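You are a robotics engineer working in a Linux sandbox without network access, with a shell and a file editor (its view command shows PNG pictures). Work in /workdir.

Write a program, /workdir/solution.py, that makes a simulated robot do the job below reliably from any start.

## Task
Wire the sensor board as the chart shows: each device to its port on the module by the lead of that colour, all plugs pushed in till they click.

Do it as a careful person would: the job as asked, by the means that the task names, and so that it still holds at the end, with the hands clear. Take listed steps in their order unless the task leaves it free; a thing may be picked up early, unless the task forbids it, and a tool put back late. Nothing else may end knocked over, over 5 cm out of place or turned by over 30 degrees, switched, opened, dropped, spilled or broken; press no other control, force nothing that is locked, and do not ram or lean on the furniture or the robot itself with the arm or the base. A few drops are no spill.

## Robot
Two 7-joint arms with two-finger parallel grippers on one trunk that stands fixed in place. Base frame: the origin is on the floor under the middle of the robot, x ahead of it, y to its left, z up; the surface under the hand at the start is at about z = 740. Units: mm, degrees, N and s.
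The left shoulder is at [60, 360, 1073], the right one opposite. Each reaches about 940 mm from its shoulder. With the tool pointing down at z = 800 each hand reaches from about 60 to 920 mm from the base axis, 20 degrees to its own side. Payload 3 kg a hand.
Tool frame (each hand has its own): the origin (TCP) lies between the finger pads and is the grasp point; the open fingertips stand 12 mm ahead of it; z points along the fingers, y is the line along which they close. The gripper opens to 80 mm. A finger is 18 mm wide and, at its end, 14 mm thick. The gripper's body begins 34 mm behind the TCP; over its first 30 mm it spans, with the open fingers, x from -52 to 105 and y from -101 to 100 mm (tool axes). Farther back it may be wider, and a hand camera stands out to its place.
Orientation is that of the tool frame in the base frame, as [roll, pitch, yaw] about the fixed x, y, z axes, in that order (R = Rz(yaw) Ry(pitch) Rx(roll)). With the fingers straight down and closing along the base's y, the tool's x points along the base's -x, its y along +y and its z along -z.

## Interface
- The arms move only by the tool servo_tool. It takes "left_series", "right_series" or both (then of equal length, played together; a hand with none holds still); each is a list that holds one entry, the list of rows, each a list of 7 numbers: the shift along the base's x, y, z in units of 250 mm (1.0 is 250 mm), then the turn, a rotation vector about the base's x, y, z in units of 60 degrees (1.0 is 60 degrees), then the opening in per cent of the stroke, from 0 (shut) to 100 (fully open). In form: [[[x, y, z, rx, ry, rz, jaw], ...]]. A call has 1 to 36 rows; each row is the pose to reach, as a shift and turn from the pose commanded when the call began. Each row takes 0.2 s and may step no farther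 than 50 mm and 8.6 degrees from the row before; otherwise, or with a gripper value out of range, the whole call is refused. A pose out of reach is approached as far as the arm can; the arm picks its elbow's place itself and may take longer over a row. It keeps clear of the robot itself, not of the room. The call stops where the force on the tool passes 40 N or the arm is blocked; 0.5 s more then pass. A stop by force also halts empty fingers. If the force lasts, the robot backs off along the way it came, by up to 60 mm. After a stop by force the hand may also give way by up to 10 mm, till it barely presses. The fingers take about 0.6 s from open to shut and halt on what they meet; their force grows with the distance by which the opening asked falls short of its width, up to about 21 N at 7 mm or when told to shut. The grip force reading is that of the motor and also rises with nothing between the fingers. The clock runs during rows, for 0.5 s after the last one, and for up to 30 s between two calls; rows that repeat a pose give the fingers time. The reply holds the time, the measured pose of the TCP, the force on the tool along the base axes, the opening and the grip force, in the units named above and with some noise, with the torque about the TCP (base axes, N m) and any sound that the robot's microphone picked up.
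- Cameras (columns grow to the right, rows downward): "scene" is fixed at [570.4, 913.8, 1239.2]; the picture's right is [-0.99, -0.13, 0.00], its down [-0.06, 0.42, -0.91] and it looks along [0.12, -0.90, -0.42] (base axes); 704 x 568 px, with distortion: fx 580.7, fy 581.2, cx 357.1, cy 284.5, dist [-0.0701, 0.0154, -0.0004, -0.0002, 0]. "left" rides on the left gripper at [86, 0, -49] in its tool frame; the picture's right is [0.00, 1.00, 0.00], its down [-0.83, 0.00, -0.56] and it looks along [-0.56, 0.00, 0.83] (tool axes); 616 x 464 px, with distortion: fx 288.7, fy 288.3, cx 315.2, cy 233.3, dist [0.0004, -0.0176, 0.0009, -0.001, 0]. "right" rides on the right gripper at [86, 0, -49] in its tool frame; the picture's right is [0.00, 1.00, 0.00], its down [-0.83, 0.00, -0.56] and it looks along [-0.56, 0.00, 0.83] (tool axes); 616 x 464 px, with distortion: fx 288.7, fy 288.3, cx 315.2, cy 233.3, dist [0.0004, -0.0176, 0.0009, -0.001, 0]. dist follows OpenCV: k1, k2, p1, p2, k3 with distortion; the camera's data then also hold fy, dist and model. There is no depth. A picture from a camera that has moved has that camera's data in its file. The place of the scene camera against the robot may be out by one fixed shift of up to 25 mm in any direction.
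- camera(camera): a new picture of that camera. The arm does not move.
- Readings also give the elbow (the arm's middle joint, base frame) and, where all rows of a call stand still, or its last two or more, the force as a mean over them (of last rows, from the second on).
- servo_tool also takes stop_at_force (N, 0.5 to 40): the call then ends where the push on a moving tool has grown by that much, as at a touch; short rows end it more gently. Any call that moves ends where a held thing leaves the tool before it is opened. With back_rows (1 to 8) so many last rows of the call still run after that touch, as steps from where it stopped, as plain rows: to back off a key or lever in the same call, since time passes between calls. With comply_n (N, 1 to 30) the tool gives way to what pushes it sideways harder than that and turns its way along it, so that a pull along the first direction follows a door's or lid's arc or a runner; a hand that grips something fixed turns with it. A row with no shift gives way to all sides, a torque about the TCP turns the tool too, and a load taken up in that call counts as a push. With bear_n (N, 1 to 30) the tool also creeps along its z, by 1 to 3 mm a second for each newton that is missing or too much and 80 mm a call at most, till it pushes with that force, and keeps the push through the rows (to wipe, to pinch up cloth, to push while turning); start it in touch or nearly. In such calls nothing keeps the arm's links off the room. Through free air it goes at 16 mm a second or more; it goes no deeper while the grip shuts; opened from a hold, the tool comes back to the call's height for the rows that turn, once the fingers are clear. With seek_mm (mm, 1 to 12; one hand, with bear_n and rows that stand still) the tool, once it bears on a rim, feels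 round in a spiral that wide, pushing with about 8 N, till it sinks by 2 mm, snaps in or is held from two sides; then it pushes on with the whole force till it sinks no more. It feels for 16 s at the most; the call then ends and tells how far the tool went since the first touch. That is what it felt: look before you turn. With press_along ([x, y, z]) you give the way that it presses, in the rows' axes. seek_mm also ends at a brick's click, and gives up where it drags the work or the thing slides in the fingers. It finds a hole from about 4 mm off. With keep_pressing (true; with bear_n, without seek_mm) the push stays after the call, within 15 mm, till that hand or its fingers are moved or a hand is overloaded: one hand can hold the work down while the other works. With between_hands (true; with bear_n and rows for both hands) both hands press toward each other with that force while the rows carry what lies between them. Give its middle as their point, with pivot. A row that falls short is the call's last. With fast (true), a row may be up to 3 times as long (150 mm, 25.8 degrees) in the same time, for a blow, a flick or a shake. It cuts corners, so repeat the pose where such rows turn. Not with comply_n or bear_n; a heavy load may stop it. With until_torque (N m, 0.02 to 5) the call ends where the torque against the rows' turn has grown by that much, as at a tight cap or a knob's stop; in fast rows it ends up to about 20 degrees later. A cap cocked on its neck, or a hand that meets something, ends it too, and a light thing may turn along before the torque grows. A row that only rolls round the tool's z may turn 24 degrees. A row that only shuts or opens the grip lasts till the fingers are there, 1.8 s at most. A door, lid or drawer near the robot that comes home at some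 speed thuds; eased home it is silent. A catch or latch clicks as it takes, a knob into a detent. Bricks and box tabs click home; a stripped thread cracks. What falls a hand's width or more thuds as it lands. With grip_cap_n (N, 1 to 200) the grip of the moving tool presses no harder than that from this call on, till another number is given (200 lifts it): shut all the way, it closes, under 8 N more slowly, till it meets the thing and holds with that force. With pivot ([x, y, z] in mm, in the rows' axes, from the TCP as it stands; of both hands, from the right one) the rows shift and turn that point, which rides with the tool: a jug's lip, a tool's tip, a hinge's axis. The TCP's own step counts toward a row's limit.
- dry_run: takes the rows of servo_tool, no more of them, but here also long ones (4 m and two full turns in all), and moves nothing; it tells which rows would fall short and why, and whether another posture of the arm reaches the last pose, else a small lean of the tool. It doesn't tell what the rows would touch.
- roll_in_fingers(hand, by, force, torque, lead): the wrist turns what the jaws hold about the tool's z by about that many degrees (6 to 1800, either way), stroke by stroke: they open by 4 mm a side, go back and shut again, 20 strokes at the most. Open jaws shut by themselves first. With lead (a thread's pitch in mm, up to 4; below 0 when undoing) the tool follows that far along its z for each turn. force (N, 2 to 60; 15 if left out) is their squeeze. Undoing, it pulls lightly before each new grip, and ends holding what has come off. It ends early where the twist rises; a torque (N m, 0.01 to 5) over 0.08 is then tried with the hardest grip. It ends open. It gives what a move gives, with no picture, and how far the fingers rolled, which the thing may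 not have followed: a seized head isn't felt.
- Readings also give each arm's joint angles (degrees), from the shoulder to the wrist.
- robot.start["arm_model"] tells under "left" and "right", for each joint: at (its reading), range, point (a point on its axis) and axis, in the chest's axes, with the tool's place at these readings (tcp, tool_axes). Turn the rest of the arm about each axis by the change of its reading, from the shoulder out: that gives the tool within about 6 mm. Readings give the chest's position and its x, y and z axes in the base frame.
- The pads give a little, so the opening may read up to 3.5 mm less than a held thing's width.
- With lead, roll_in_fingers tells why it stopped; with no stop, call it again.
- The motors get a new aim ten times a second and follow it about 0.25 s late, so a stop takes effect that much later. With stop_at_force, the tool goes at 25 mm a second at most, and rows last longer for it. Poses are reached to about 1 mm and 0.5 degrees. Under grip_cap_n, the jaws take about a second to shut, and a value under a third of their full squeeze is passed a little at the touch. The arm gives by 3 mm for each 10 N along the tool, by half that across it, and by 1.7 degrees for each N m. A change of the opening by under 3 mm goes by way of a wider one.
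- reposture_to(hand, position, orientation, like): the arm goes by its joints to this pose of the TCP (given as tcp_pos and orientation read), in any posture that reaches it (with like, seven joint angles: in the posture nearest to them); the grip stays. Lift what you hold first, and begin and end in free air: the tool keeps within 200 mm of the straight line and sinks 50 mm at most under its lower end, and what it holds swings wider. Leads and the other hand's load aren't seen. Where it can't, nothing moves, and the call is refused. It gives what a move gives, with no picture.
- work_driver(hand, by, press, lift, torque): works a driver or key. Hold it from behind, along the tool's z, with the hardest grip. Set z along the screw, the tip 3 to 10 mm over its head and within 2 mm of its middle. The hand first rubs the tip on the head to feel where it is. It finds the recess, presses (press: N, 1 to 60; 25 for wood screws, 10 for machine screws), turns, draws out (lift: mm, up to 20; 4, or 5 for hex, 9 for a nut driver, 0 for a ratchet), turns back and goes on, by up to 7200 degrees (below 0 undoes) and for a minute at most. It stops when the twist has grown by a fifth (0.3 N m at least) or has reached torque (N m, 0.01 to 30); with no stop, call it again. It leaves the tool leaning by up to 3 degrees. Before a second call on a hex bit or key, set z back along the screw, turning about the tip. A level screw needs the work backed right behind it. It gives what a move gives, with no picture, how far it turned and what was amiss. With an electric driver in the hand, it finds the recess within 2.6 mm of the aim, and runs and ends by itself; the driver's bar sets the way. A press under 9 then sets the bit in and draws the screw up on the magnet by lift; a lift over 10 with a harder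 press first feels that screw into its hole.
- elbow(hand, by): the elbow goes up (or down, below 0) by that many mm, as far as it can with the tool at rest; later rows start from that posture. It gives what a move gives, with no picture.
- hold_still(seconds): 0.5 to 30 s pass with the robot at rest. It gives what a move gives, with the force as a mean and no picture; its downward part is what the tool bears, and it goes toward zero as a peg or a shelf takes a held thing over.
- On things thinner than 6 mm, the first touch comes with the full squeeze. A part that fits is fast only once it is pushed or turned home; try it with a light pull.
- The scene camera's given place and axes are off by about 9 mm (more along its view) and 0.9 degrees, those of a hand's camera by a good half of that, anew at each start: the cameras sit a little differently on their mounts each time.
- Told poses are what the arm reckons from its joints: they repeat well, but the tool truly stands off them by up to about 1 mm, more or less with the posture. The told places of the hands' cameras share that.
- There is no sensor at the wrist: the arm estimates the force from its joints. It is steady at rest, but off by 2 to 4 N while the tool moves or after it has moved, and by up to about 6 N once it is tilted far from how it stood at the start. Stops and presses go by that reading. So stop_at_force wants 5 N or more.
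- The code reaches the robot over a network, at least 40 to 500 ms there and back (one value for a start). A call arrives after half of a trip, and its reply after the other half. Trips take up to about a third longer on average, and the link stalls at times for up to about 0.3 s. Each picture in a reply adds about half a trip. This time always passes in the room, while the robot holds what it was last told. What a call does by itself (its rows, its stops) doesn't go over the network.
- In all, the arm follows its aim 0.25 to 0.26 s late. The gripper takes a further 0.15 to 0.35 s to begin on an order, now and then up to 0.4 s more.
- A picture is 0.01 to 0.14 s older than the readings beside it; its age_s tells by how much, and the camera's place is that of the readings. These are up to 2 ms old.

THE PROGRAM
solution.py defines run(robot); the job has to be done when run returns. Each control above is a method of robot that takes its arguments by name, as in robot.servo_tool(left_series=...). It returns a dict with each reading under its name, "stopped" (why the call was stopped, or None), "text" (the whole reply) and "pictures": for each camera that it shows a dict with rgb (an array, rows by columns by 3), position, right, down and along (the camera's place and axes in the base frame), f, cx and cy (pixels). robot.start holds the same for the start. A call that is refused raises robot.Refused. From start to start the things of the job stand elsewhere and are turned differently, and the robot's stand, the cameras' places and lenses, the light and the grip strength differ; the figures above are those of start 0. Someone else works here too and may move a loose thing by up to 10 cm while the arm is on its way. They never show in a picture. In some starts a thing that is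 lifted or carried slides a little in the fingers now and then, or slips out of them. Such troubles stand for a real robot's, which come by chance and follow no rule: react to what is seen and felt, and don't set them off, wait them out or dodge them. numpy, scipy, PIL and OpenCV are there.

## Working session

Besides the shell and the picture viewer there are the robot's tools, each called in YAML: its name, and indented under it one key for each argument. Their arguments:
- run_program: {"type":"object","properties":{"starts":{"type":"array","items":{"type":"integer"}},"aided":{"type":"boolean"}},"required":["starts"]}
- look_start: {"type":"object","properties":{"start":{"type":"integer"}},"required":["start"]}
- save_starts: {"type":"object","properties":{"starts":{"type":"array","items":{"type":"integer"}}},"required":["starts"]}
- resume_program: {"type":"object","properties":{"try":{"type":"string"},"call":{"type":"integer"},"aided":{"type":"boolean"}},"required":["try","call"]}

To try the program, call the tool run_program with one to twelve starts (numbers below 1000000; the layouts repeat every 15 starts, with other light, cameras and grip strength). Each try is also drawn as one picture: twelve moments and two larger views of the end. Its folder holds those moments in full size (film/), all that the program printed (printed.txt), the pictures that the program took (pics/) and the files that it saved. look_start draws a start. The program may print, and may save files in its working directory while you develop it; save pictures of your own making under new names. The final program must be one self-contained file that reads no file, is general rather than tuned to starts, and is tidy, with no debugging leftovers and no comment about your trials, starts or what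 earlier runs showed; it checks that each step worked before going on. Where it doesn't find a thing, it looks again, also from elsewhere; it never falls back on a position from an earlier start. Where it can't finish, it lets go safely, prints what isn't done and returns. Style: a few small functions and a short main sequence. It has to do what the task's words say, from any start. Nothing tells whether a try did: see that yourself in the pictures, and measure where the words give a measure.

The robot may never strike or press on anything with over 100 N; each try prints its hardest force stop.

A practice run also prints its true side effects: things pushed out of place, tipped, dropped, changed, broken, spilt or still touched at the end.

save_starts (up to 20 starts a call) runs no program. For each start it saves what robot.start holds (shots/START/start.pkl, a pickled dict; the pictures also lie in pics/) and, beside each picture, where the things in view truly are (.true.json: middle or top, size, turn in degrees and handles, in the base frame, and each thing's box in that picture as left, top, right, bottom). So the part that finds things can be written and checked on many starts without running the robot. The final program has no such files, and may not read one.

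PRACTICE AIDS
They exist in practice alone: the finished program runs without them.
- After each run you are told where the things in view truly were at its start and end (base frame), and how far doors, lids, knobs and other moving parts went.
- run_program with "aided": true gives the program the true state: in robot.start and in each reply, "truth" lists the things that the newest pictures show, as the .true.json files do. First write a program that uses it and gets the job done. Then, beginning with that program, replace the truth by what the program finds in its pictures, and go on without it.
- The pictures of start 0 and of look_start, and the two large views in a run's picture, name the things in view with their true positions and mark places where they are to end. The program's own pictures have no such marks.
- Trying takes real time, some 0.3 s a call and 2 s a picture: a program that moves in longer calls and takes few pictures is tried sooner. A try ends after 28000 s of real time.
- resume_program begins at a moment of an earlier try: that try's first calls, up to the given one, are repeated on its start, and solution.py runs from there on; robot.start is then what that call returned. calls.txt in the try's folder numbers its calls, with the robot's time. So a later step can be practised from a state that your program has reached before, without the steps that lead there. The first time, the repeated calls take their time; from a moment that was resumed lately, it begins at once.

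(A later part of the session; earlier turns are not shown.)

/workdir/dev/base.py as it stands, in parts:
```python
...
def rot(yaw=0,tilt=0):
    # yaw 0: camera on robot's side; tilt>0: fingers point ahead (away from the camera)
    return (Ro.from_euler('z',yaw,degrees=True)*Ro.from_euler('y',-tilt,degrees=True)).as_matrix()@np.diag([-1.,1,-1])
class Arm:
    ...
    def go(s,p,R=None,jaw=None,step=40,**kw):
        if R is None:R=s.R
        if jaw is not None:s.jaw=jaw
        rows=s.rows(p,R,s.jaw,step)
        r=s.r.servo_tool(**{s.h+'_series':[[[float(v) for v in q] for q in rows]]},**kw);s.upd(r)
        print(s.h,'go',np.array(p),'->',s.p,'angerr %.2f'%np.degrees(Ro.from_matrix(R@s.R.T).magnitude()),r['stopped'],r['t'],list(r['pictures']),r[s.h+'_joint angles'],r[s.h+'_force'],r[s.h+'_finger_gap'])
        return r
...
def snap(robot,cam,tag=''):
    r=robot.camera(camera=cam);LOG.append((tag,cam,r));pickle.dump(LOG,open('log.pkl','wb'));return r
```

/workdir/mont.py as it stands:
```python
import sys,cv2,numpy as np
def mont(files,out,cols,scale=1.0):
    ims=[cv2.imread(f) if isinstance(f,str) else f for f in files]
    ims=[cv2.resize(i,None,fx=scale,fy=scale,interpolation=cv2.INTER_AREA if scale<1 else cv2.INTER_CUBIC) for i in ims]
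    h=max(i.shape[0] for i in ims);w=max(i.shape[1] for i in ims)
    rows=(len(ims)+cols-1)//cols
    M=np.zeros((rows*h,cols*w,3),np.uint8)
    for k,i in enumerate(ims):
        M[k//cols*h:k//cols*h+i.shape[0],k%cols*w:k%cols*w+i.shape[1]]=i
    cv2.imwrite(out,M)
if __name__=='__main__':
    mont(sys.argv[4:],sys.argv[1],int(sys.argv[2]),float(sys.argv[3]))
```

View /workdir/v/a.png

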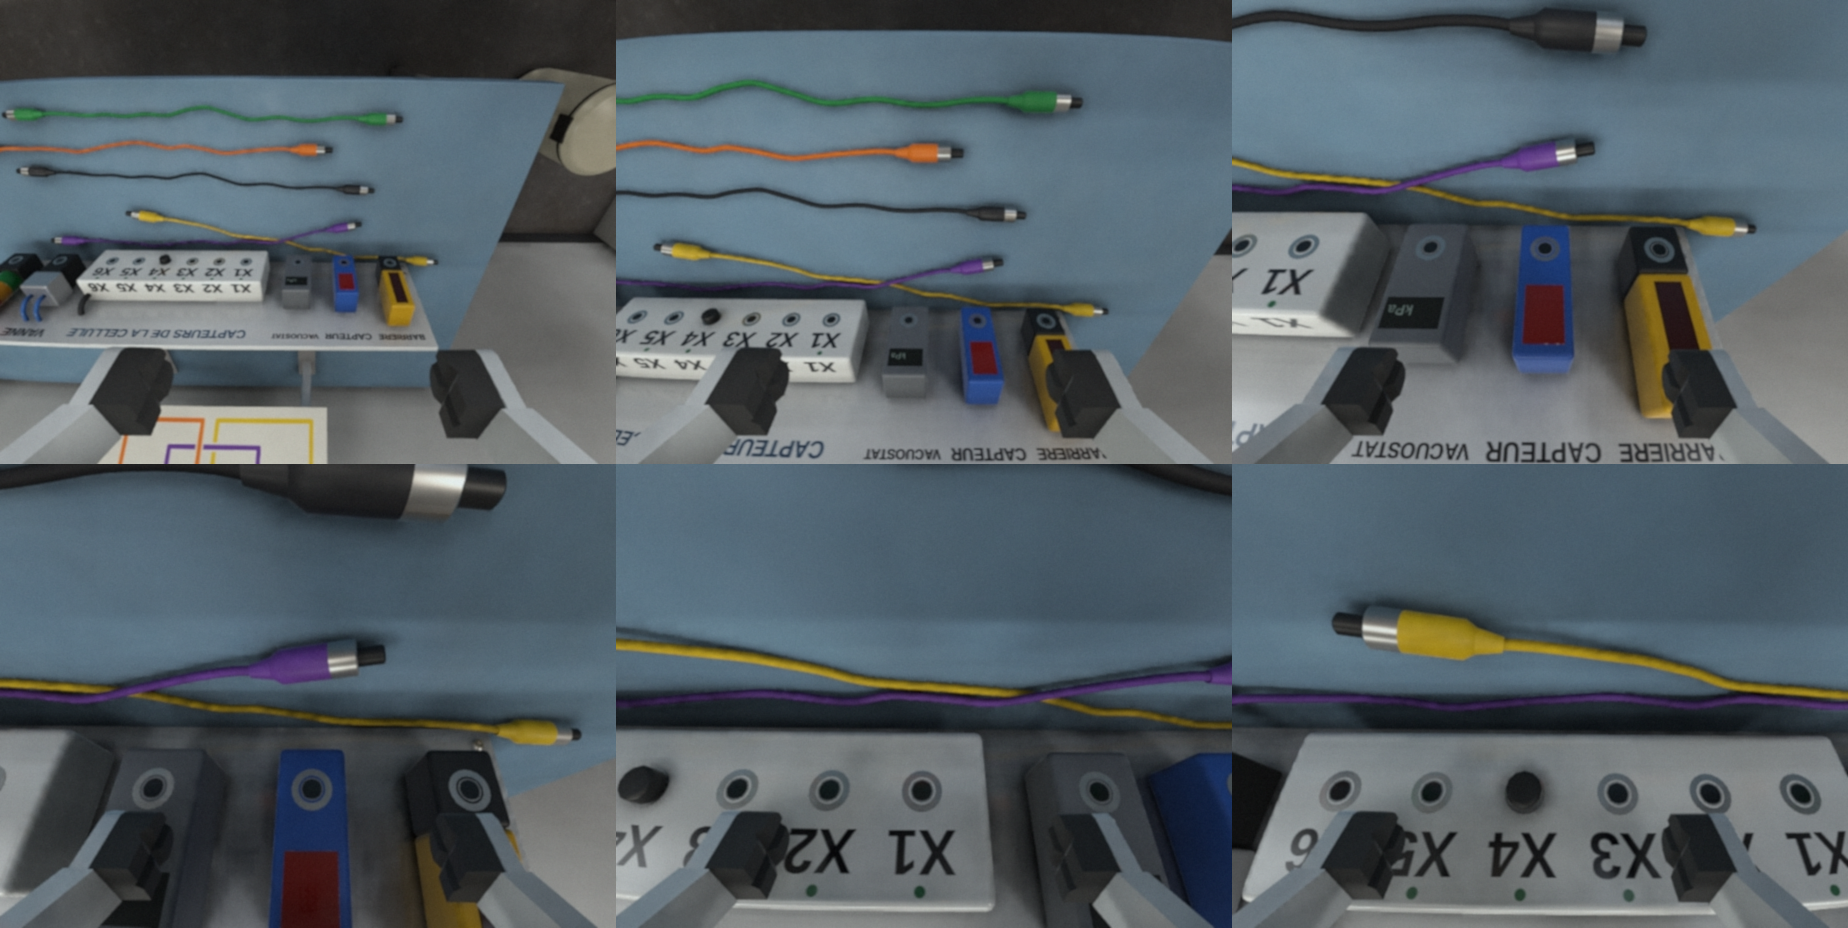

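View /workdir/v/b.png

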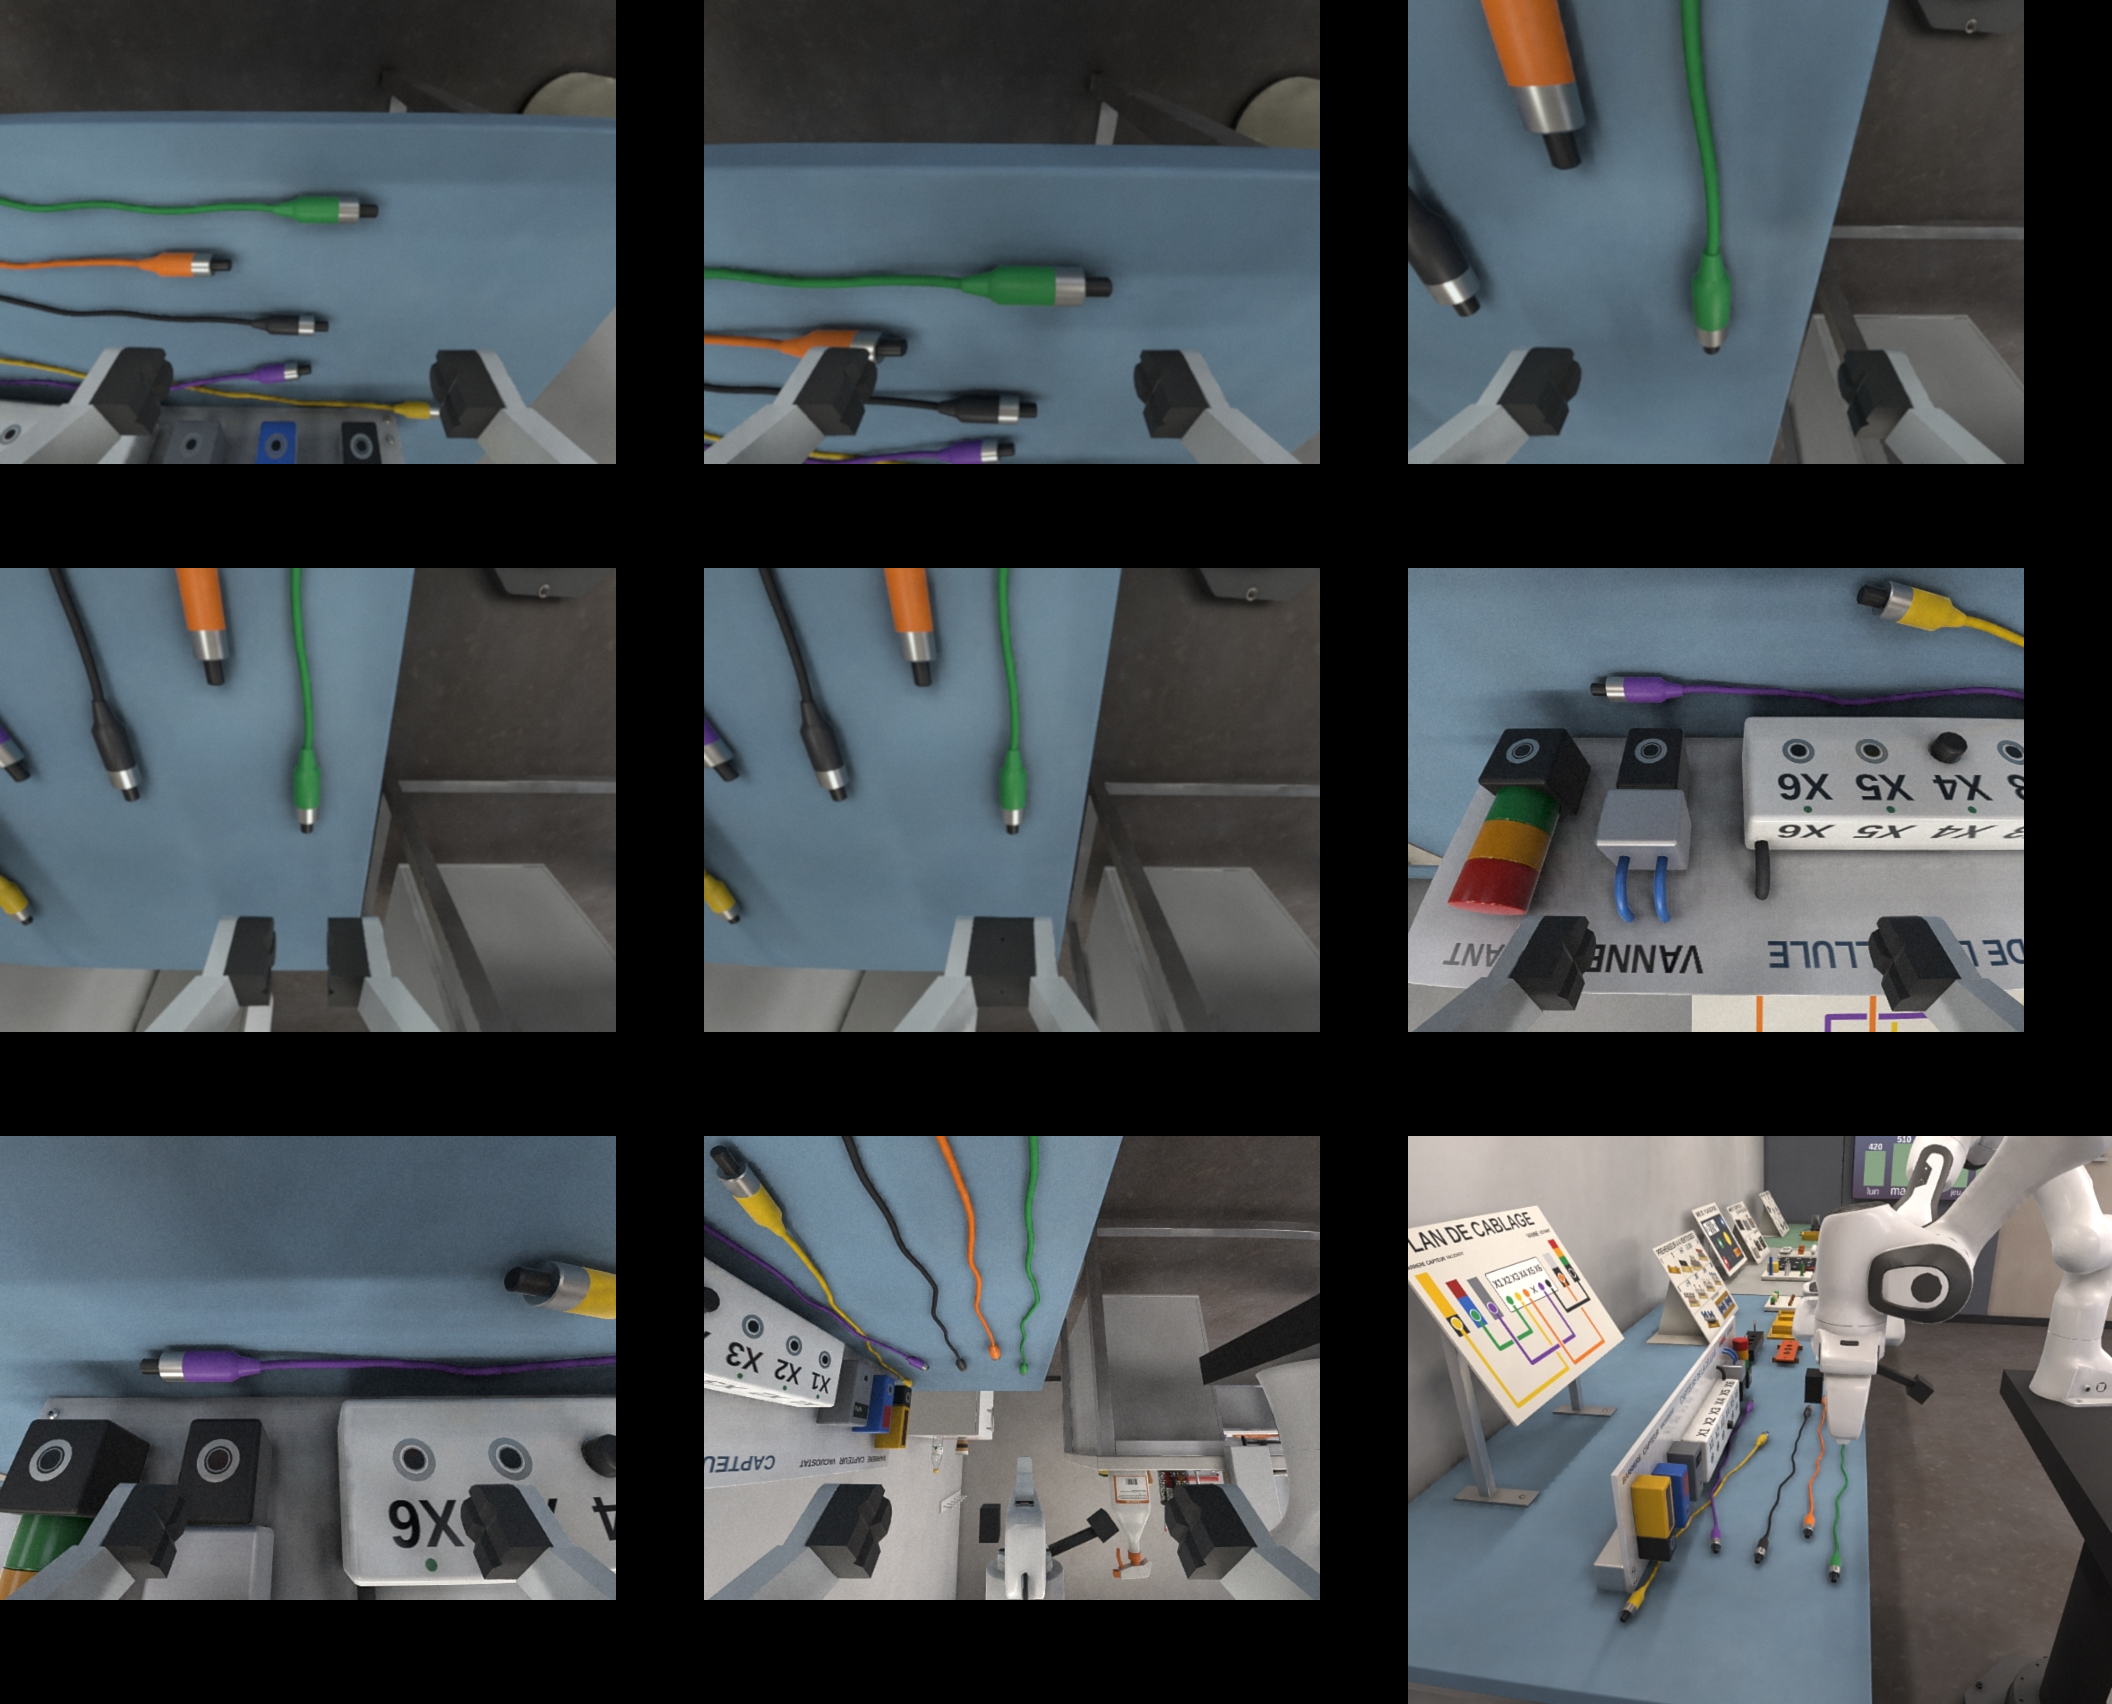

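```bash
cd /workdir; cat > dev/geo.py <<'E'
import numpy as np, cv2, pickle
from scipy.spatial.transform import Rotation as Ro
from scipy.optimize import least_squares
np.set_printoptions(precision=2,suppress=True,linewidth=200)
class Cam:
    def __init__(s,p,dt=np.zeros(3),dr=np.zeros(3),df=1.0):
        R=np.array([p['right'],p['down'],p['along']],float).T
        u,_,vt=np.linalg.svd(R);R=u@vt
        s.o=np.array(p['position'])+R@dt;s.R=R@Ro.from_rotvec(dr,degrees=True).as_matrix()
        s.K=np.array([[p['f']*df,0,p['cx']],[0,p['fy']*df,p['cy']],[0,0,1]]);s.d=np.array(p['dist'],float);s.rgb=p['rgb']
    def proj(s,P):
        P=np.atleast_2d(P).astype(float);Q=(P-s.o)@s.R
        return cv2.projectPoints(Q,np.zeros(3),np.zeros(3),s.K,s.d)[0].reshape(-1,2)
    def ray(s,uv):
        n=cv2.undistortPoints(np.array(uv,float).reshape(-1,1,2),s.K,s.d).reshape(-1,2)
        d=np.c_[n,np.ones(len(n))]@s.R.T
        return d/np.linalg.norm(d,axis=1)[:,None]
    def hit(s,uv,axis,val):
        d=s.ray(uv);return s.o+d*((val-s.o[axis])/d[:,axis])[:,None]
def tri(obs):
    A=np.zeros((3,3));b=np.zeros(3)
    for c,uv in obs:
        d=c.ray(uv)[0];M=np.eye(3)-np.outer(d,d);A+=M;b+=M@c.o
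    return np.linalg.solve(A,b)
def warp(c,O,U,V,nu,nv):
    u,v=np.meshgrid(np.arange(nu),np.arange(nv))
    P=np.array(O,float)+u.reshape(-1,1)*np.array(U,float)+v.reshape(-1,1)*np.array(V,float)
    m=c.proj(P).astype(np.float32).reshape(nv,nu,2)
    return cv2.remap(c.rgb,m[...,0],m[...,1],cv2.INTER_CUBIC)
E
cat > /tmp/t.py <<'E'
import sys;sys.path.insert(0,'/workdir/dev');sys.path.insert(0,'/workdir')
from geo import *
from mont import mont
L=pickle.load(open('/workdir/runs/002_start0/log.pkl','rb'))
print(L[0][2]['taken'], L[0][2]['pictures'].keys())
C=[Cam(r['pictures'][c]) for t,c,r in L]
print('blue',tri([(C[0],(977-616,320)),(C[1],(1544-1232,248)),(C[2],(311,789-464))]))
print('yel',tri([(C[0],(1046-616,321)),(C[1],(1659-1232,249)),(C[2],(469,789-464))]))
print('grey',tri([(C[0],(908-616,319)),(C[1],(1430-1232,247)),(C[2],(153,789-464)),(C[3],(1099-616,791-464))]))
print('X1',tri([(C[0],(832-616,319)),(C[1],(1304-1232,245)),(C[3],(921-616,791-464)),(C[4],(1800-1232,793-464))]))
ims=[warp(C[i],(772,420,900),(0,-.4,0),(0,0,-.4),1600,420)[...,::-1] for i in [0,11]]
ims.append(warp(C[5],(772,420,900),(0,-.4,0),(0,0,-.4),1600,420)[...,::-1])
mont(ims[:2],'/workdir/v/a.png',1)
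mont([C[5].rgb[::-1,::-1,::-1],cv2.resize(C[13].rgb[300:,220:440,::-1],None,fx=3,fy=3,interpolation=cv2.INTER_CUBIC)],'/workdir/v/b.png',2)
E
python3 /tmp/t.py
```

```text
 dict_keys(['left'])
blue [761.93 297.76 794.92]
yel [763.7  373.02 794.62]
grey [756.97 225.61 796.73]
X1 [756.9  145.1  796.56]
```

View /workdir/v/a.png

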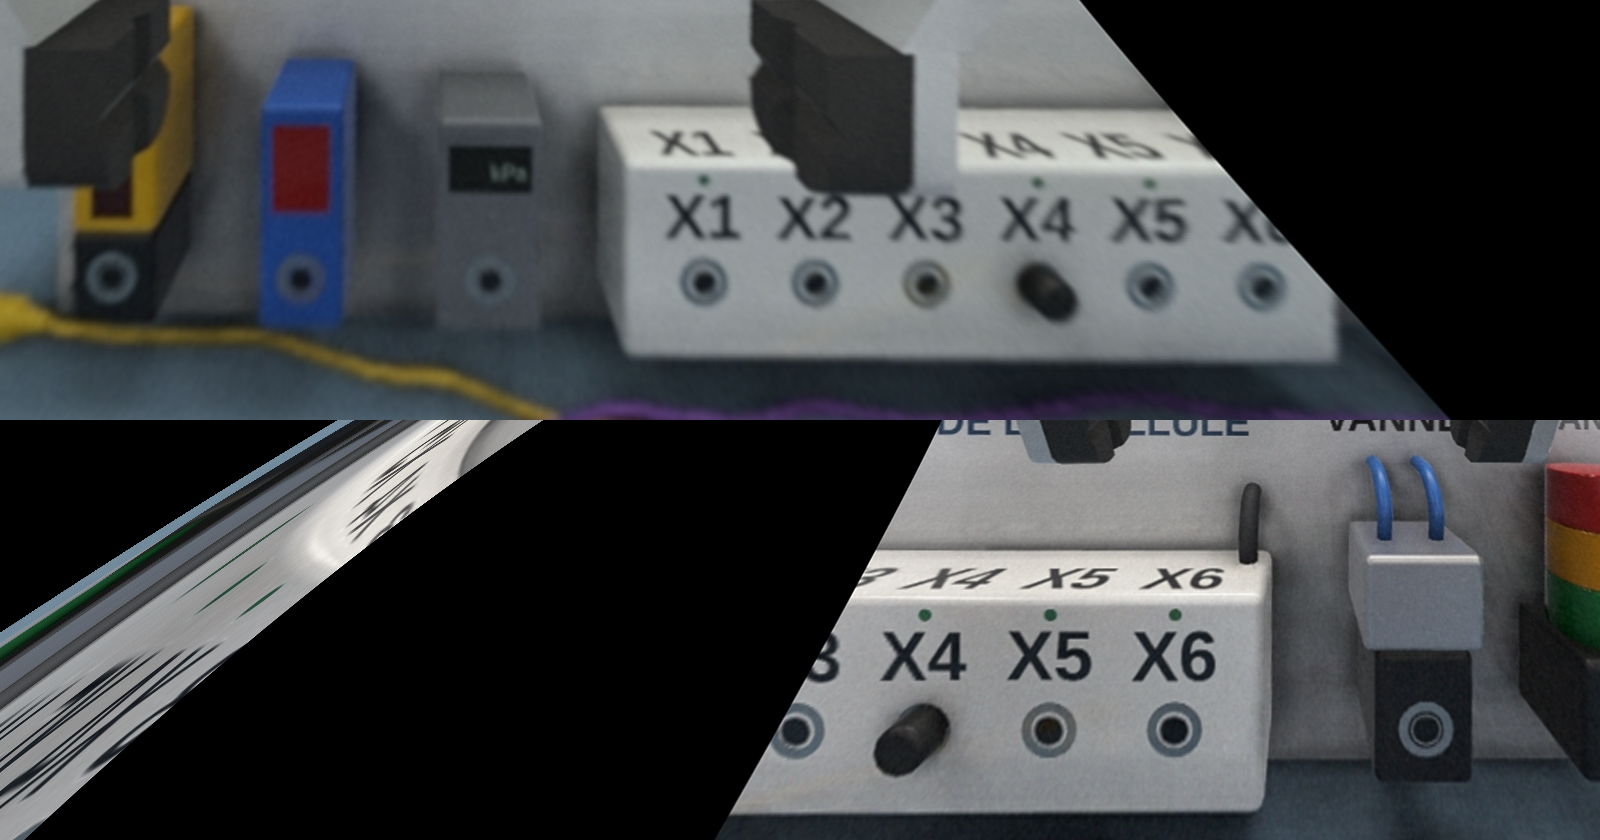

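View /workdir/v/b.png

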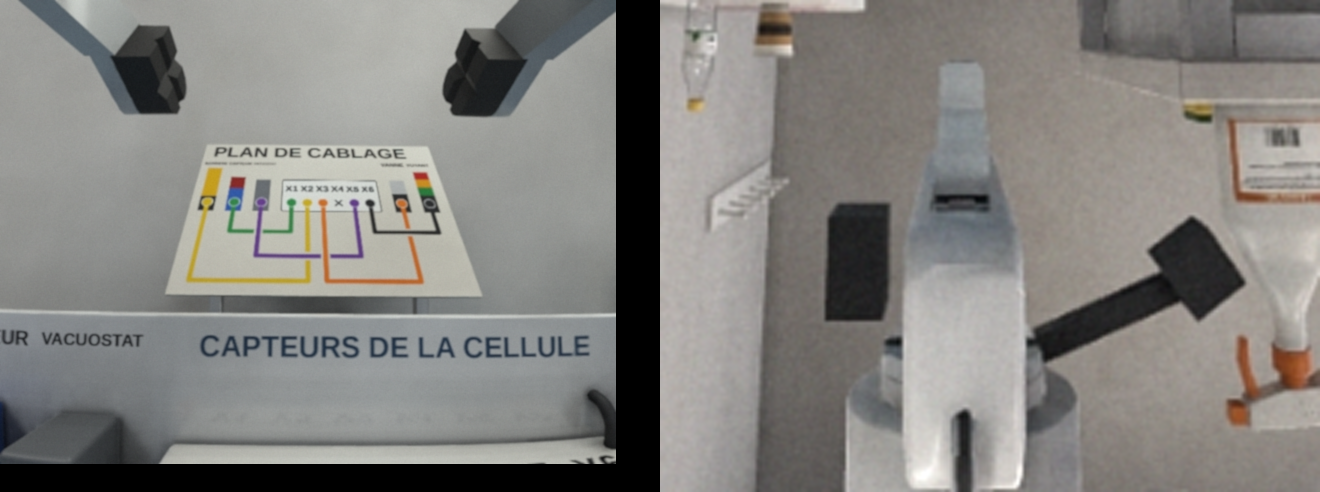

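```bash
cd /workdir; cat > /tmp/t.py <<'E'
import sys;sys.path.insert(0,'/workdir/dev');sys.path.insert(0,'/workdir')
from geo import *
from mont import mont
from scipy.ndimage import map_coordinates
from scipy.optimize import minimize
L=pickle.load(open('/workdir/runs/002_start0/log.pkl','rb'))
P=[r['pictures'][c] for t,c,r in L]
obs={0:{0:(1046-616,321),1:(977-616,320),2:(908-616,319),3:(832-616,319),4:(791-616,318),5:(752-616,318),7:(674-616,317),8:(637-616,316)},
1:{0:(1659-1232,249),1:(1544-1232,248),2:(1430-1232,247),3:(1304-1232,245)},
2:{0:(469,789-464),1:(311,789-464),2:(153,789-464)},
3:{2:(1099-616,791-464),3:(921-616,791-464),4:(829-616,790-464),5:(736-616,789-464)},
4:{3:(1800-1232,793-464),4:(1709-1232,793-464),5:(1617-1232,793-464),7:(1432-1232,791-464),8:(1340-1232,791-464)},
6:{0:(360,444),1:(276,444),2:(192,443)},
11:{10:(1522-1408,749-568),9:(1650-1408,749-568),8:(1798-1408,750-568),7:(1871-1408,750-568)},
12:{10:(50,1457-1136),9:(218,1457-1136),8:(414,1458-1136),7:(510,1459-1136)},
13:{5:(752-704,1325-1136),4:(794-704,1345-1136),3:(824-704,1359-1136)}}
def refine(c,uv,x0=765):
    g=c.rgb.astype(float).mean(2)
    p=c.hit(uv,0,x0)[0]
    rr=np.arange(4.0,11.5,.4);aa=np.linspace(0,2*np.pi,48,endpoint=False)
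    off=np.stack([0*rr[:,None]*aa,rr[:,None]*np.cos(aa),rr[:,None]*np.sin(aa)],-1).reshape(-1,3)
    def f(q):
        m=c.proj(p+[0,*q]+off);v=map_coordinates(g,[m[:,1],m[:,0]],order=1,mode='nearest').reshape(len(rr),-1)
        v=np.diff(v,axis=0)
        return -(v.mean(1)**2).sum()
    r=minimize(f,[0,0],method='Nelder-Mead',options=dict(initial_simplex=[[0,0],[.7,0],[0,.7]],xatol=.01,fatol=1e-3))
    return c.proj(p+[0,*r.x])[0]
O=[(i,k,refine(Cam(P[i]),uv)) for i,d in obs.items() for k,uv in d.items()]
ks=sorted({k for _,k,_ in O})
X0=np.array([tri([(Cam(P[i]),uv) for i,kk,uv in O if kk==k]) for k in ks])
def res(v):
    X=v[12:].reshape(-1,3);C={i:Cam(P[i],*((v[:3],v[3:6]) if i<11 else (v[6:9],v[9:12]))) for i in obs}
    return np.r_[np.concatenate([C[i].proj(X[ks.index(k)])[0]-uv for i,k,uv in O])/.5,v[:3]/4,v[3:6]/.4,v[6:9]/4,v[9:12]/.4]
r=least_squares(res,np.r_[np.zeros(12),X0.ravel()])
print(r.x[:12]);print(r.x[12:].reshape(-1,3));print(np.sqrt(np.diag(np.linalg.inv(r.jac.T@r.jac)))[:18])
for (i,k,uv),e in zip(O,r.fun.reshape(-1,2)*.5): print(i,k,e,end='; ')
E
python3 /tmp/t.py
```

```text
[ 3.33 -0.76  8.9   0.04 -0.   -0.43 -3.74  1.41 15.2  -0.44  0.11 -0.18]
[[ 762.53  373.26  791.15]
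 [ 762.44  301.43  791.14]
 [ 762.72  229.53  790.94]
 [ 762.94  148.48  790.93]
 [ 763.09  106.55  790.89]
 [ 763.17   64.52  790.9 ]
 [ 762.38  -19.    791.19]
 [ 762.81  -61.06  791.08]
 [ 763.69 -146.12  790.87]
 [ 764.5  -221.12  790.7 ]]
[1.41 1.08 1.07 0.14 0.06 0.05 1.44 1.23 0.9  0.17 0.25 0.15 1.12 1.48 1.2  1.26 1.43 1.13]
0 0 [-0.1  -0.19]; 0 1 [-0.05 -0.15]; 0 2 [ 0.01 -0.09]; 0 3 [-0.01 -0.14]; 0 4 [ 0.06 -0.03]; 0 5 [0.04 0.04]; 0 7 [-0.11 -0.23]; 0 8 [-0.02 -0.08]; 1 0 [0.02 0.08]; 1 1 [0.1  0.04]; 1 2 [0.22 0.16]; 1 3 [0.15 0.01]; 2 0 [-0.01 -0.03]; 2 1 [-0.1  -0.08]; 2 2 [-0.05 -0.36]; 3 2 [0.03 0.19]; 3 3 [-0.19  0.19]; 3 4 [-0.02  0.19]; 3 5 [0.06 0.32]; 4 3 [ 0.1  -0.24]; 4 4 [-0.02 -0.2 ]; 4 5 [-0.15 -0.17]; 4 7 [0.12 0.09]; 4 8 [0.03 0.04]; 6 0 [0.09 0.1 ]; 6 1 [0.09 0.19]; 6 2 [-0.27  0.13]; 11 10 [0.05 0.02]; 11 9 [-0.04 -0.01]; 11 8 [-0.07 -0.01]; 11 7 [-0.12 -0.01]; 12 10 [-0.04 -0.01]; 12 9 [0.03 0.  ]; 12 8 [0.03 0.  ]; 12 7 [0.02 0.  ]; 13 5 [ 0.21 -0.15]; 13 4 [0.01 0.06]; 13 3 [-0.12  0.19]; 
```

```bash
cd /workdir; cat > dev/e2.py <<'E'
def run(robot):
    L=Arm(robot,'left')
    L.go([660,460,900],rot(0,0),jaw=0)
    L.go([660,460,770],rot(0,0))
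    r=L.go([660,460,740],stop_at_force=5);print(r['text'])
    for a in (20,27,35,45):
        L.go([660,460,800]);L.go([660,460,800],rot(0,a))
        L.go([660,460,740],stop_at_force=5)
    L.go([660,460,860]);L.go([660,373,860],rot(0,0))
    for a in (0,20,28):
        L.go([690,373,792],rot(0,a))
        L.go([750,373,792],stop_at_force=5);snap(robot,'scene')
        L.go([690,373,792])
    for y in (301,229,148):
        L.go([690,y,792],rot(0,20))
        L.go([750,y,792],stop_at_force=5)
        L.go([690,y,792])
    L.go([600,300,900],rot(0,0))
E
cat dev/base.py dev/e2.py > solution.py
cat > /tmp/t.py <<'E'
import sys;sys.path.insert(0,'/workdir/dev');sys.path.insert(0,'/workdir')
from geo import *
L=pickle.load(open('/workdir/runs/002_start0/log.pkl','rb'))
P=[r['pictures'][c] for t,c,r in L]
c=Cam(P[13],np.array([-3.74,1.41,15.2]),np.array([-0.44,0.11,-0.18]))
im=warp(c,(560+80,250.3,900.4+140),(-.25,0,0),(0,0,-.25),840,680)[...,::-1].copy()
for x in range(-80,130,10):
    u=(x+80)*4;cv2.line(im,(u,0),(u,680),(0,255,255),1) if x%50==0 else cv2.line(im,(u,0),(u,10),(0,255,255),1)
for z in range(-140,30,10):
    v=(z+140)*4;cv2.line(im,(0,v),(840,v),(0,255,255),1) if z%50==0 else cv2.line(im,(0,v),(10,v),(0,255,255),1)
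cv2.imwrite('/workdir/v/a.png',im)
E
python3 /tmp/t.py
```

```text
(no output)
```

run_program:
  starts: [0]

```text
start 0: the program ran to its end; ended at 66 s after 39 calls; force stops 2, the hardest at 40 N; side effects: none; picture: runs/003_start0/film.png
truly, at the start (base frame, mm): yellow lead middle [762.0, 215.0, 743.0]; yellow plug middle [797.0, 444.0, 747.0], turned 158.0 degrees; yellow plug middle [708.0, -11.0, 747.0], turned 155.0 degrees; green lead middle [557.0, 108.0, 743.0]; green plug middle [560.0, 340.0, 747.0], turned 166.0 degrees; green plug middle [553.0, -124.0, 747.0], turned 165.0 degrees; purple lead middle [758.0, 74.0, 744.0]; purple plug middle [727.0, 304.0, 747.0], turned 13.0 degrees; purple plug middle [756.0, -158.0, 747.0], turned 179.0 degrees; orange lead middle [601.0, 20.0, 743.0]; orange plug middle [601.0, 252.0, 747.0], turned 155.0 degrees; orange plug middle [599.0, -213.0, 747.0], turned 167.0 degrees; black lead middle [647.0, 84.0, 743.0]; black plug middle [660.0, 316.0, 747.0], turned 164.0 degrees; black plug middle [633.0, -148.0, 747.0], turned 162.0 degrees
truly, at the end (base frame, mm): yellow lead middle [762.0, 215.0, 743.0]; yellow plug middle [797.0, 444.0, 747.0], turned 158.0 degrees; yellow plug middle [708.0, -11.0, 747.0], turned 155.0 degrees; green lead middle [557.0, 108.0, 743.0]; green plug middle [560.0, 340.0, 747.0], turned 166.0 degrees; green plug middle [553.0, -124.0, 747.0], turned 165.0 degrees; purple lead middle [758.0, 74.0, 744.0]; purple plug middle [727.0, 304.0, 747.0], turned 13.0 degrees; purple plug middle [756.0, -158.0, 747.0], turned 179.0 degrees; orange lead middle [601.0, 20.0, 743.0]; orange plug middle [601.0, 252.0, 747.0], turned 155.0 degrees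; orange plug middle [599.0, -213.0, 747.0], turned 167.0 degrees; black lead middle [647.0, 84.0, 743.0]; black plug middle [660.0, 316.0, 747.0], turned 164.0 degrees; black plug middle [633.0, -148.0, 747.0], turned 162.0 degrees
ommanded pose now lies on the row's line, as far along as the tool got 38.5 [] [2.9, 40.6, -3.1, 111.8, 10.2, 7.9, -8.9] [-1.0, -0.4, -0.1] 0.0
left go [690 373 792] -> [689.8 372.7 791. ] angerr 0.10 None 40.2 [] [2.2, 36.4, -1.9, 120.9, 10.6, 2.9, -9.6] [-0.5, 0.8, -0.6] 0.0
left go [690 373 792] -> [690.5 373.  792.2] angerr 0.29 None 41.4 [] [-3.3, 37.7, 3.9, 124.1, 10.6, -10.2, -11.6] [-0.3, -0.4, 0.8] 0.0
left go [750 373 792] -> [740.8 373.2 792.2] angerr 0.14 stopped in row 2 (left hand): the force on the tool changed by as much as was asked; the commanded pose now lies on the row's line, as far along as the tool got 44.6 [] [-1.2, 42.6, 1.6, 113.3, 10.4, -4.3, -10.8] [-0.2, -0.3, 0.1] 0.0
left go [690 373 792] -> [690.4 373.3 792.6] angerr 0.10 None 46.4 [] [-3.5, 37.7, 4.0, 124.3, 10.3, -10.4, -11.3] [1.5, 0.9, 0.2] 0.0
left go [690 301 792] -> [689.8 301.1 791.8] angerr 0.22 None 47.6 [] [14.6, 36.8, -7.1, 120.2, 14.2, 3.8, -4.3] [0.7, 0.9, 0.7] 0.0
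left go [750 301 792] -> [731.7 301.  791.1] angerr 0.14 stopped in row 2 (left hand): the force on the tool changed by as much as was asked; the commanded pose now lies on the row's line, as far along as the tool got 50.5 [] [14.0, 41.5, -7.6, 110.9, 13.4, 8.3, -3.7] [0.3, 0.5, 0.8] 0.0
left go [690 301 792] -> [689.5 299.9 792.6] angerr 0.00 None 51.7 [] [14.5, 36.7, -6.9, 120.4, 13.9, 3.5, -4.0] [-1.4, 0.6, -0.1] 0.0
left go [690 229 792] -> [690.5 230.7 792.2] angerr 0.26 None 52.9 [] [25.6, 38.5, -11.9, 117.6, 14.0, 5.7, 4.0] [-1.7, 0.1, -0.3] 0.0
left go [750 229 792] -> [741.9 227.9 793.3] angerr 0.71 stopped in row 2 (left hand): the force on the tool changed by as much as was asked; the commanded pose now lies on the row's line, as far along as the tool got 56.2 [] [23.7, 44.1, -11.8, 106.3, 13.2, 10.7, 4.1] [-0.7, 0.6, 3.8] 0.0
left go [690 229 792] -> [689.2 229.4 790.5] angerr 0.63 None 57.4 [] [26.0, 38.7, -12.1, 117.9, 13.4, 5.2, 4.7] [0.8, -0.3, -1.1] 0.0
left go [690 148 792] -> [690.8 148.  791.6] angerr 0.32 None 58.9 [] [36.3, 41.7, -16.0, 112.3, 13.3, 9.4, 13.2] [0.4, -1.7, 0.4] 0.0
left go [750 148 792] -> [749.8 148.2 792.3] angerr 0.14 None 62.0 [] [32.1, 48.1, -15.0, 98.7, 12.7, 16.1, 12.1] [0.7, -0.8, 0.6] 0.0
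left go [690 148 792] -> [690.3 148.1 791.5] angerr 0.14 None 63.3 [] [35.9, 41.5, -15.6, 112.6, 12.9, 8.9, 13.4] [0.7, -0.5, 0.1] 0.0
left go [600 300 900] -> [599.4 299.3 900.8] angerr 0.10 None 65.4 [] [25.5, 14.4, -19.0, 128.6, 7.6, 38.1, 1.0] [-0.2, 0.1, -2.0] 0.0
```

View /workdir/v/a.png

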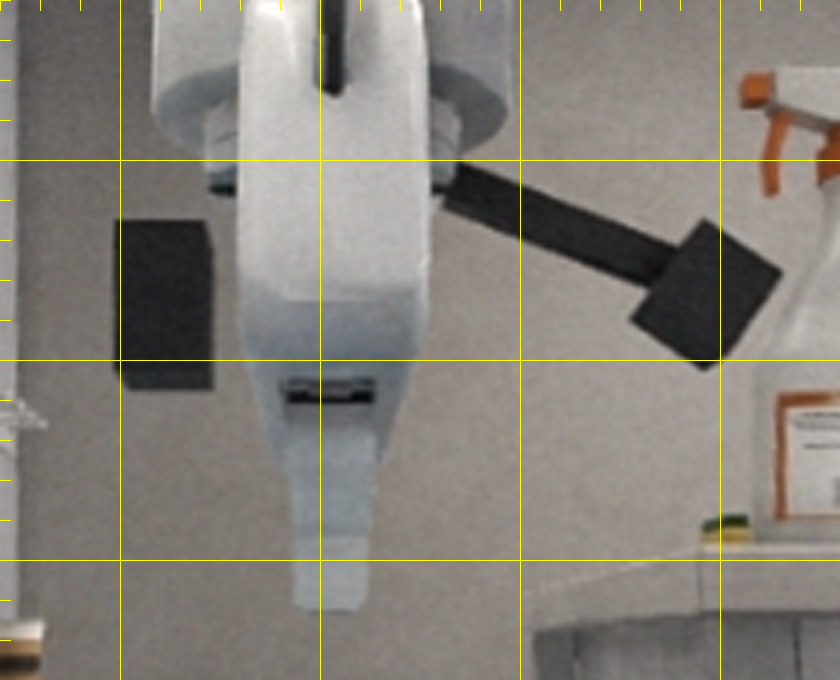

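```bash
cd /workdir; grep -E "stopped in|^stop|force:" runs/003_start0/printed.txt | cut -c1-150; sed -n 4,30p runs/003_start0/printed.txt | cut -c1-250 | grep -v right_; grep -n "blocked\|40" runs/003_start0/printed.txt | grep -i "stopped" | cut -c1-330 | grep -v "as much as was asked"
```

```text
left go [660 460 740] -> [659.6 459.5 752.9] angerr 0.10 stopped in row 1 (left hand): the force on the tool passed its limit at 40 N (the readings ar
left_force: [-0.5, -0.6, -1.5]
left_gripper_force: 0.1
right_force: [1.9, 0.1, 0.0]
right_gripper_force: 0.0
stops so far: 1, the hardest at 40 N
stopped in row 1 (left hand): the force on the tool passed its limit at 40 N (the readings are from after the stop); the commanded pose is now the mea
left go [660 460 740] -> [660.1 459.1 754.7] angerr 0.00 stopped in row 2 (left hand): the force on the tool changed by as much as was asked; the comm
left go [660 460 740] -> [659.9 459.8 755.3] angerr 0.17 stopped in row 2 (left hand): the force on the tool passed its limit at 40 N (the readings ar
left go [660 460 740] -> [659.9 460.4 755.4] angerr 0.14 stopped in row 2 (left hand): the force on the tool changed by as much as was asked; the comm
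left go [750 373 792] -> [713.4 372.8 791.2] angerr 0.20 stopped in row 2 (left hand): the force on the tool changed by as much as was asked; the comm
left go [750 373 792] -> [731.6 373.9 792.6] angerr 0.10 stopped in row 2 (left hand): the force on the tool changed by as much as was asked; the comm
left go [750 373 792] -> [740.8 373.2 792.2] angerr 0.14 stopped in row 2 (left hand): the force on the tool changed by as much as was asked; the comm
left go [750 301 792] -> [731.7 301.  791.1] angerr 0.14 stopped in row 2 (left hand): the force on the tool changed by as much as was asked; the comm
left go [750 229 792] -> [741.9 227.9 793.3] angerr 0.71 stopped in row 2 (left hand): the force on the tool changed by as much as was asked; the comm
t: 5.7
left_tcp_pos: [659.6, 459.5, 752.9]
left_orientation: [180.0, 0.0, -179.9]
left_force: [-0.5, -0.6, -1.5]
left_ft_torque: [0.1, 0.04, 0.13]
left_finger_gap: 13.9
left_gripper_force: 0.1
left_joint angles: [-6.9, 40.3, -2.4, 111.8, 3.4, 27.9, -11.7]
left_elbow: [324.9, 395.0, 1261.1]
left joints allow a turn about the tool's z of: [230.0, -160.0]
chest position: [0.2, 0.0, 1072.9]
chest axes: [[1.0, 0.0, -0.0002], [0.0, 1.0, -0.0001], [0.0002, 0.0001, 1.0]]
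stops so far: 1, the hardest at 40 N
stopped in row 1 (left hand): the force on the tool passed its limit at 40 N (the readings are from after the stop); the commanded pose is now the measured one
left go [660 460 800] -> [660.3 459.8 799.5] angerr 0.10 None 7.0 [] [-6.6, 34.3, -2.8, 113.6, 3.1, 32.0, -11.4] [-0.4, 1.0, -2.5] 0.0
left go [660 460 800] -> [659.6 461.  799.9] angerr 0.14 None 8.5 [] [-14.6, 32.9, 5.8, 125.9, 8.9, 1.6, -19.1] [0.3, 0.3, -1.6] 0.0
left go [660 460 740] -> [660.1 459.1 754.7] angerr 0.00 stopped in row 2 (left hand): the force on the tool changed by as much as was asked; the commanded pose now lies on the row's line, as far along as the tool got 11.5 [] [-14.9, 39.8, 6.2, 123.3
left go [660 460 800] -> [660.  460.1 800. ] angerr 0.00 None 12.8 [] [-14.6, 32.9, 5.8, 125.9, 8.6, 1.7, -18.9] [-0.8, 0.6, 0.5] 0.0
left go [660 460 800] -> [660.2 460.6 800. ] angerr 0.23 None 13.9 [] [-21.7, 34.8, 12.9, 128.7, 8.6, -9.5, -21.6] [-0.6, -1.6, 0.2] 0.0
3:left go [660 460 740] -> [659.6 459.5 752.9] angerr 0.10 stopped in row 1 (left hand): the force on the tool passed its limit at 40 N (the readings are from after the stop); the commanded pose is now the measured one 5.7 [] [-6.9, 40.3, -2.4, 111.8, 3.4, 27.9, -11.7] [-0.5, -0.6, -1.5] 13.9
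25:stopped in row 1 (left hand): the force on the tool passed its limit at 40 N (the readings are from after the stop); the commanded pose is now the measured one
31:left go [660 460 740] -> [659.9 459.8 755.3] angerr 0.17 stopped in row 2 (left hand): the force on the tool passed its limit at 40 N (the readings are from after the stop); the commanded pose is now the measured one 16.8 [] [-21.5, 41.9, 12.5, 125.8, 7.7, -13.6, -22.0] [-0.7, -1.5, -0.1] 0.0
```

```bash
cd /workdir; grep -E "^left go \[660 460 740" runs/003_start0/printed.txt | cut -c1-100; cat > dev/base.py <<'E'
import numpy as np, cv2, pickle
from scipy.spatial.transform import Rotation as Ro
np.set_printoptions(precision=1,suppress=True,linewidth=200)
def rot(yaw=0,tilt=0):
    return (Ro.from_euler('z',yaw,degrees=True)*Ro.from_euler('y',-tilt,degrees=True)).as_matrix()@np.diag([-1.,1,-1])
class Arm:
    def __init__(s,robot,h):
        s.r=robot;s.h=h;s.upd(robot.start);s.jaw=robot.start[h+'_finger_gap']/.8;s.cp=s.p.copy();s.cR=s.R.copy()
    def upd(s,r):
        s.last=r
        s.p=np.array(r[s.h+'_tcp_pos']);s.R=Ro.from_euler('xyz',r[s.h+'_orientation'],degrees=True).as_matrix()
    def go(s,p=None,R=None,jaw=None,step=40,n=1,**kw):
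        if R is None:R=s.cR
        if p is None:p=s.cp
        if jaw is not None:s.jaw=jaw
        p=np.array(p,float)
        d=p-s.cp;rv=Ro.from_matrix(R@s.cR.T).as_rotvec(degrees=True)
        n=min(36,max(n,int(np.ceil(max(np.linalg.norm(d)/step,np.linalg.norm(rv)/7.5)))))
        rows=[[*(d*k/n/250),*(rv*k/n/60),min(100,s.jaw)] for k in range(1,n+1)]
        r=s.r.servo_tool(**{s.h+'_series':[[[float(v) for v in q] for q in rows]]},**kw);s.upd(r)
        s.cp,s.cR=p,R
        if r['stopped'] or 'bear_n' in kw: s.cp,s.cR=s.p.copy(),s.R.copy()
        print(s.h[0],p,'->',s.p,'ae %.1f'%np.degrees(Ro.from_matrix(R@s.R.T).magnitude()),(r['stopped'] or '')[:90],r['t'],'F',r[s.h+'_force'],'gap',r[s.h+'_finger_gap'],r[s.h+'_gripper_force'],[l for l in r['text'].split('\n') if not l.startswith(('left','right','t:','chest','stop'))])
        return r
LOG=[]
def snap(robot,cam,tag=''):
    r=robot.camera(camera=cam);LOG.append((tag,cam,r));pickle.dump(LOG,open('log.pkl','wb'));return r
E
cat > dev/e3.py <<'E'
def run(robot):
    L=Arm(robot,'left');Q=Arm(robot,'right')
    L.go([560,331,900],rot(90,30),jaw=45)
    L.go([560,331,775]);snap(robot,'left')
    L.go([560,331,756.5],step=8)
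    L.go(jaw=0);snap(robot,'left')
    L.go([560,331,830]);snap(robot,'left')
    L.go([660,301.4,830],rot(0,30))
    L.go([700,301.4,799]);snap(robot,'left')
    Q.go([600,100,900],rot(70,25));Q.go([620,130,810]);snap(robot,'right')
    L.go([719,301.4,799]);snap(robot,'right');snap(robot,'left')
    for i in range(8):
        L.go(L.cp+[3,0,0],n=3,stop_at_force=25)
    snap(robot,'right');snap(robot,'left')
E
cat dev/base.py dev/e3.py > solution.py
```

```text
left go [660 460 740] -> [659.6 459.5 752.9] angerr 0.10 stopped in row 1 (left hand): the force on 
left go [660 460 740] -> [660.1 459.1 754.7] angerr 0.00 stopped in row 2 (left hand): the force on 
left go [660 460 740] -> [659.9 459.8 755.3] angerr 0.17 stopped in row 2 (left hand): the force on 
left go [660 460 740] -> [659.9 460.4 755.4] angerr 0.14 stopped in row 2 (left hand): the force on 
left go [660 460 740] -> [660.8 460.3 796.9] angerr 0.10 None 25.8 [] [-34.2, 43.7, 23.9, 131.2, 1.9
```

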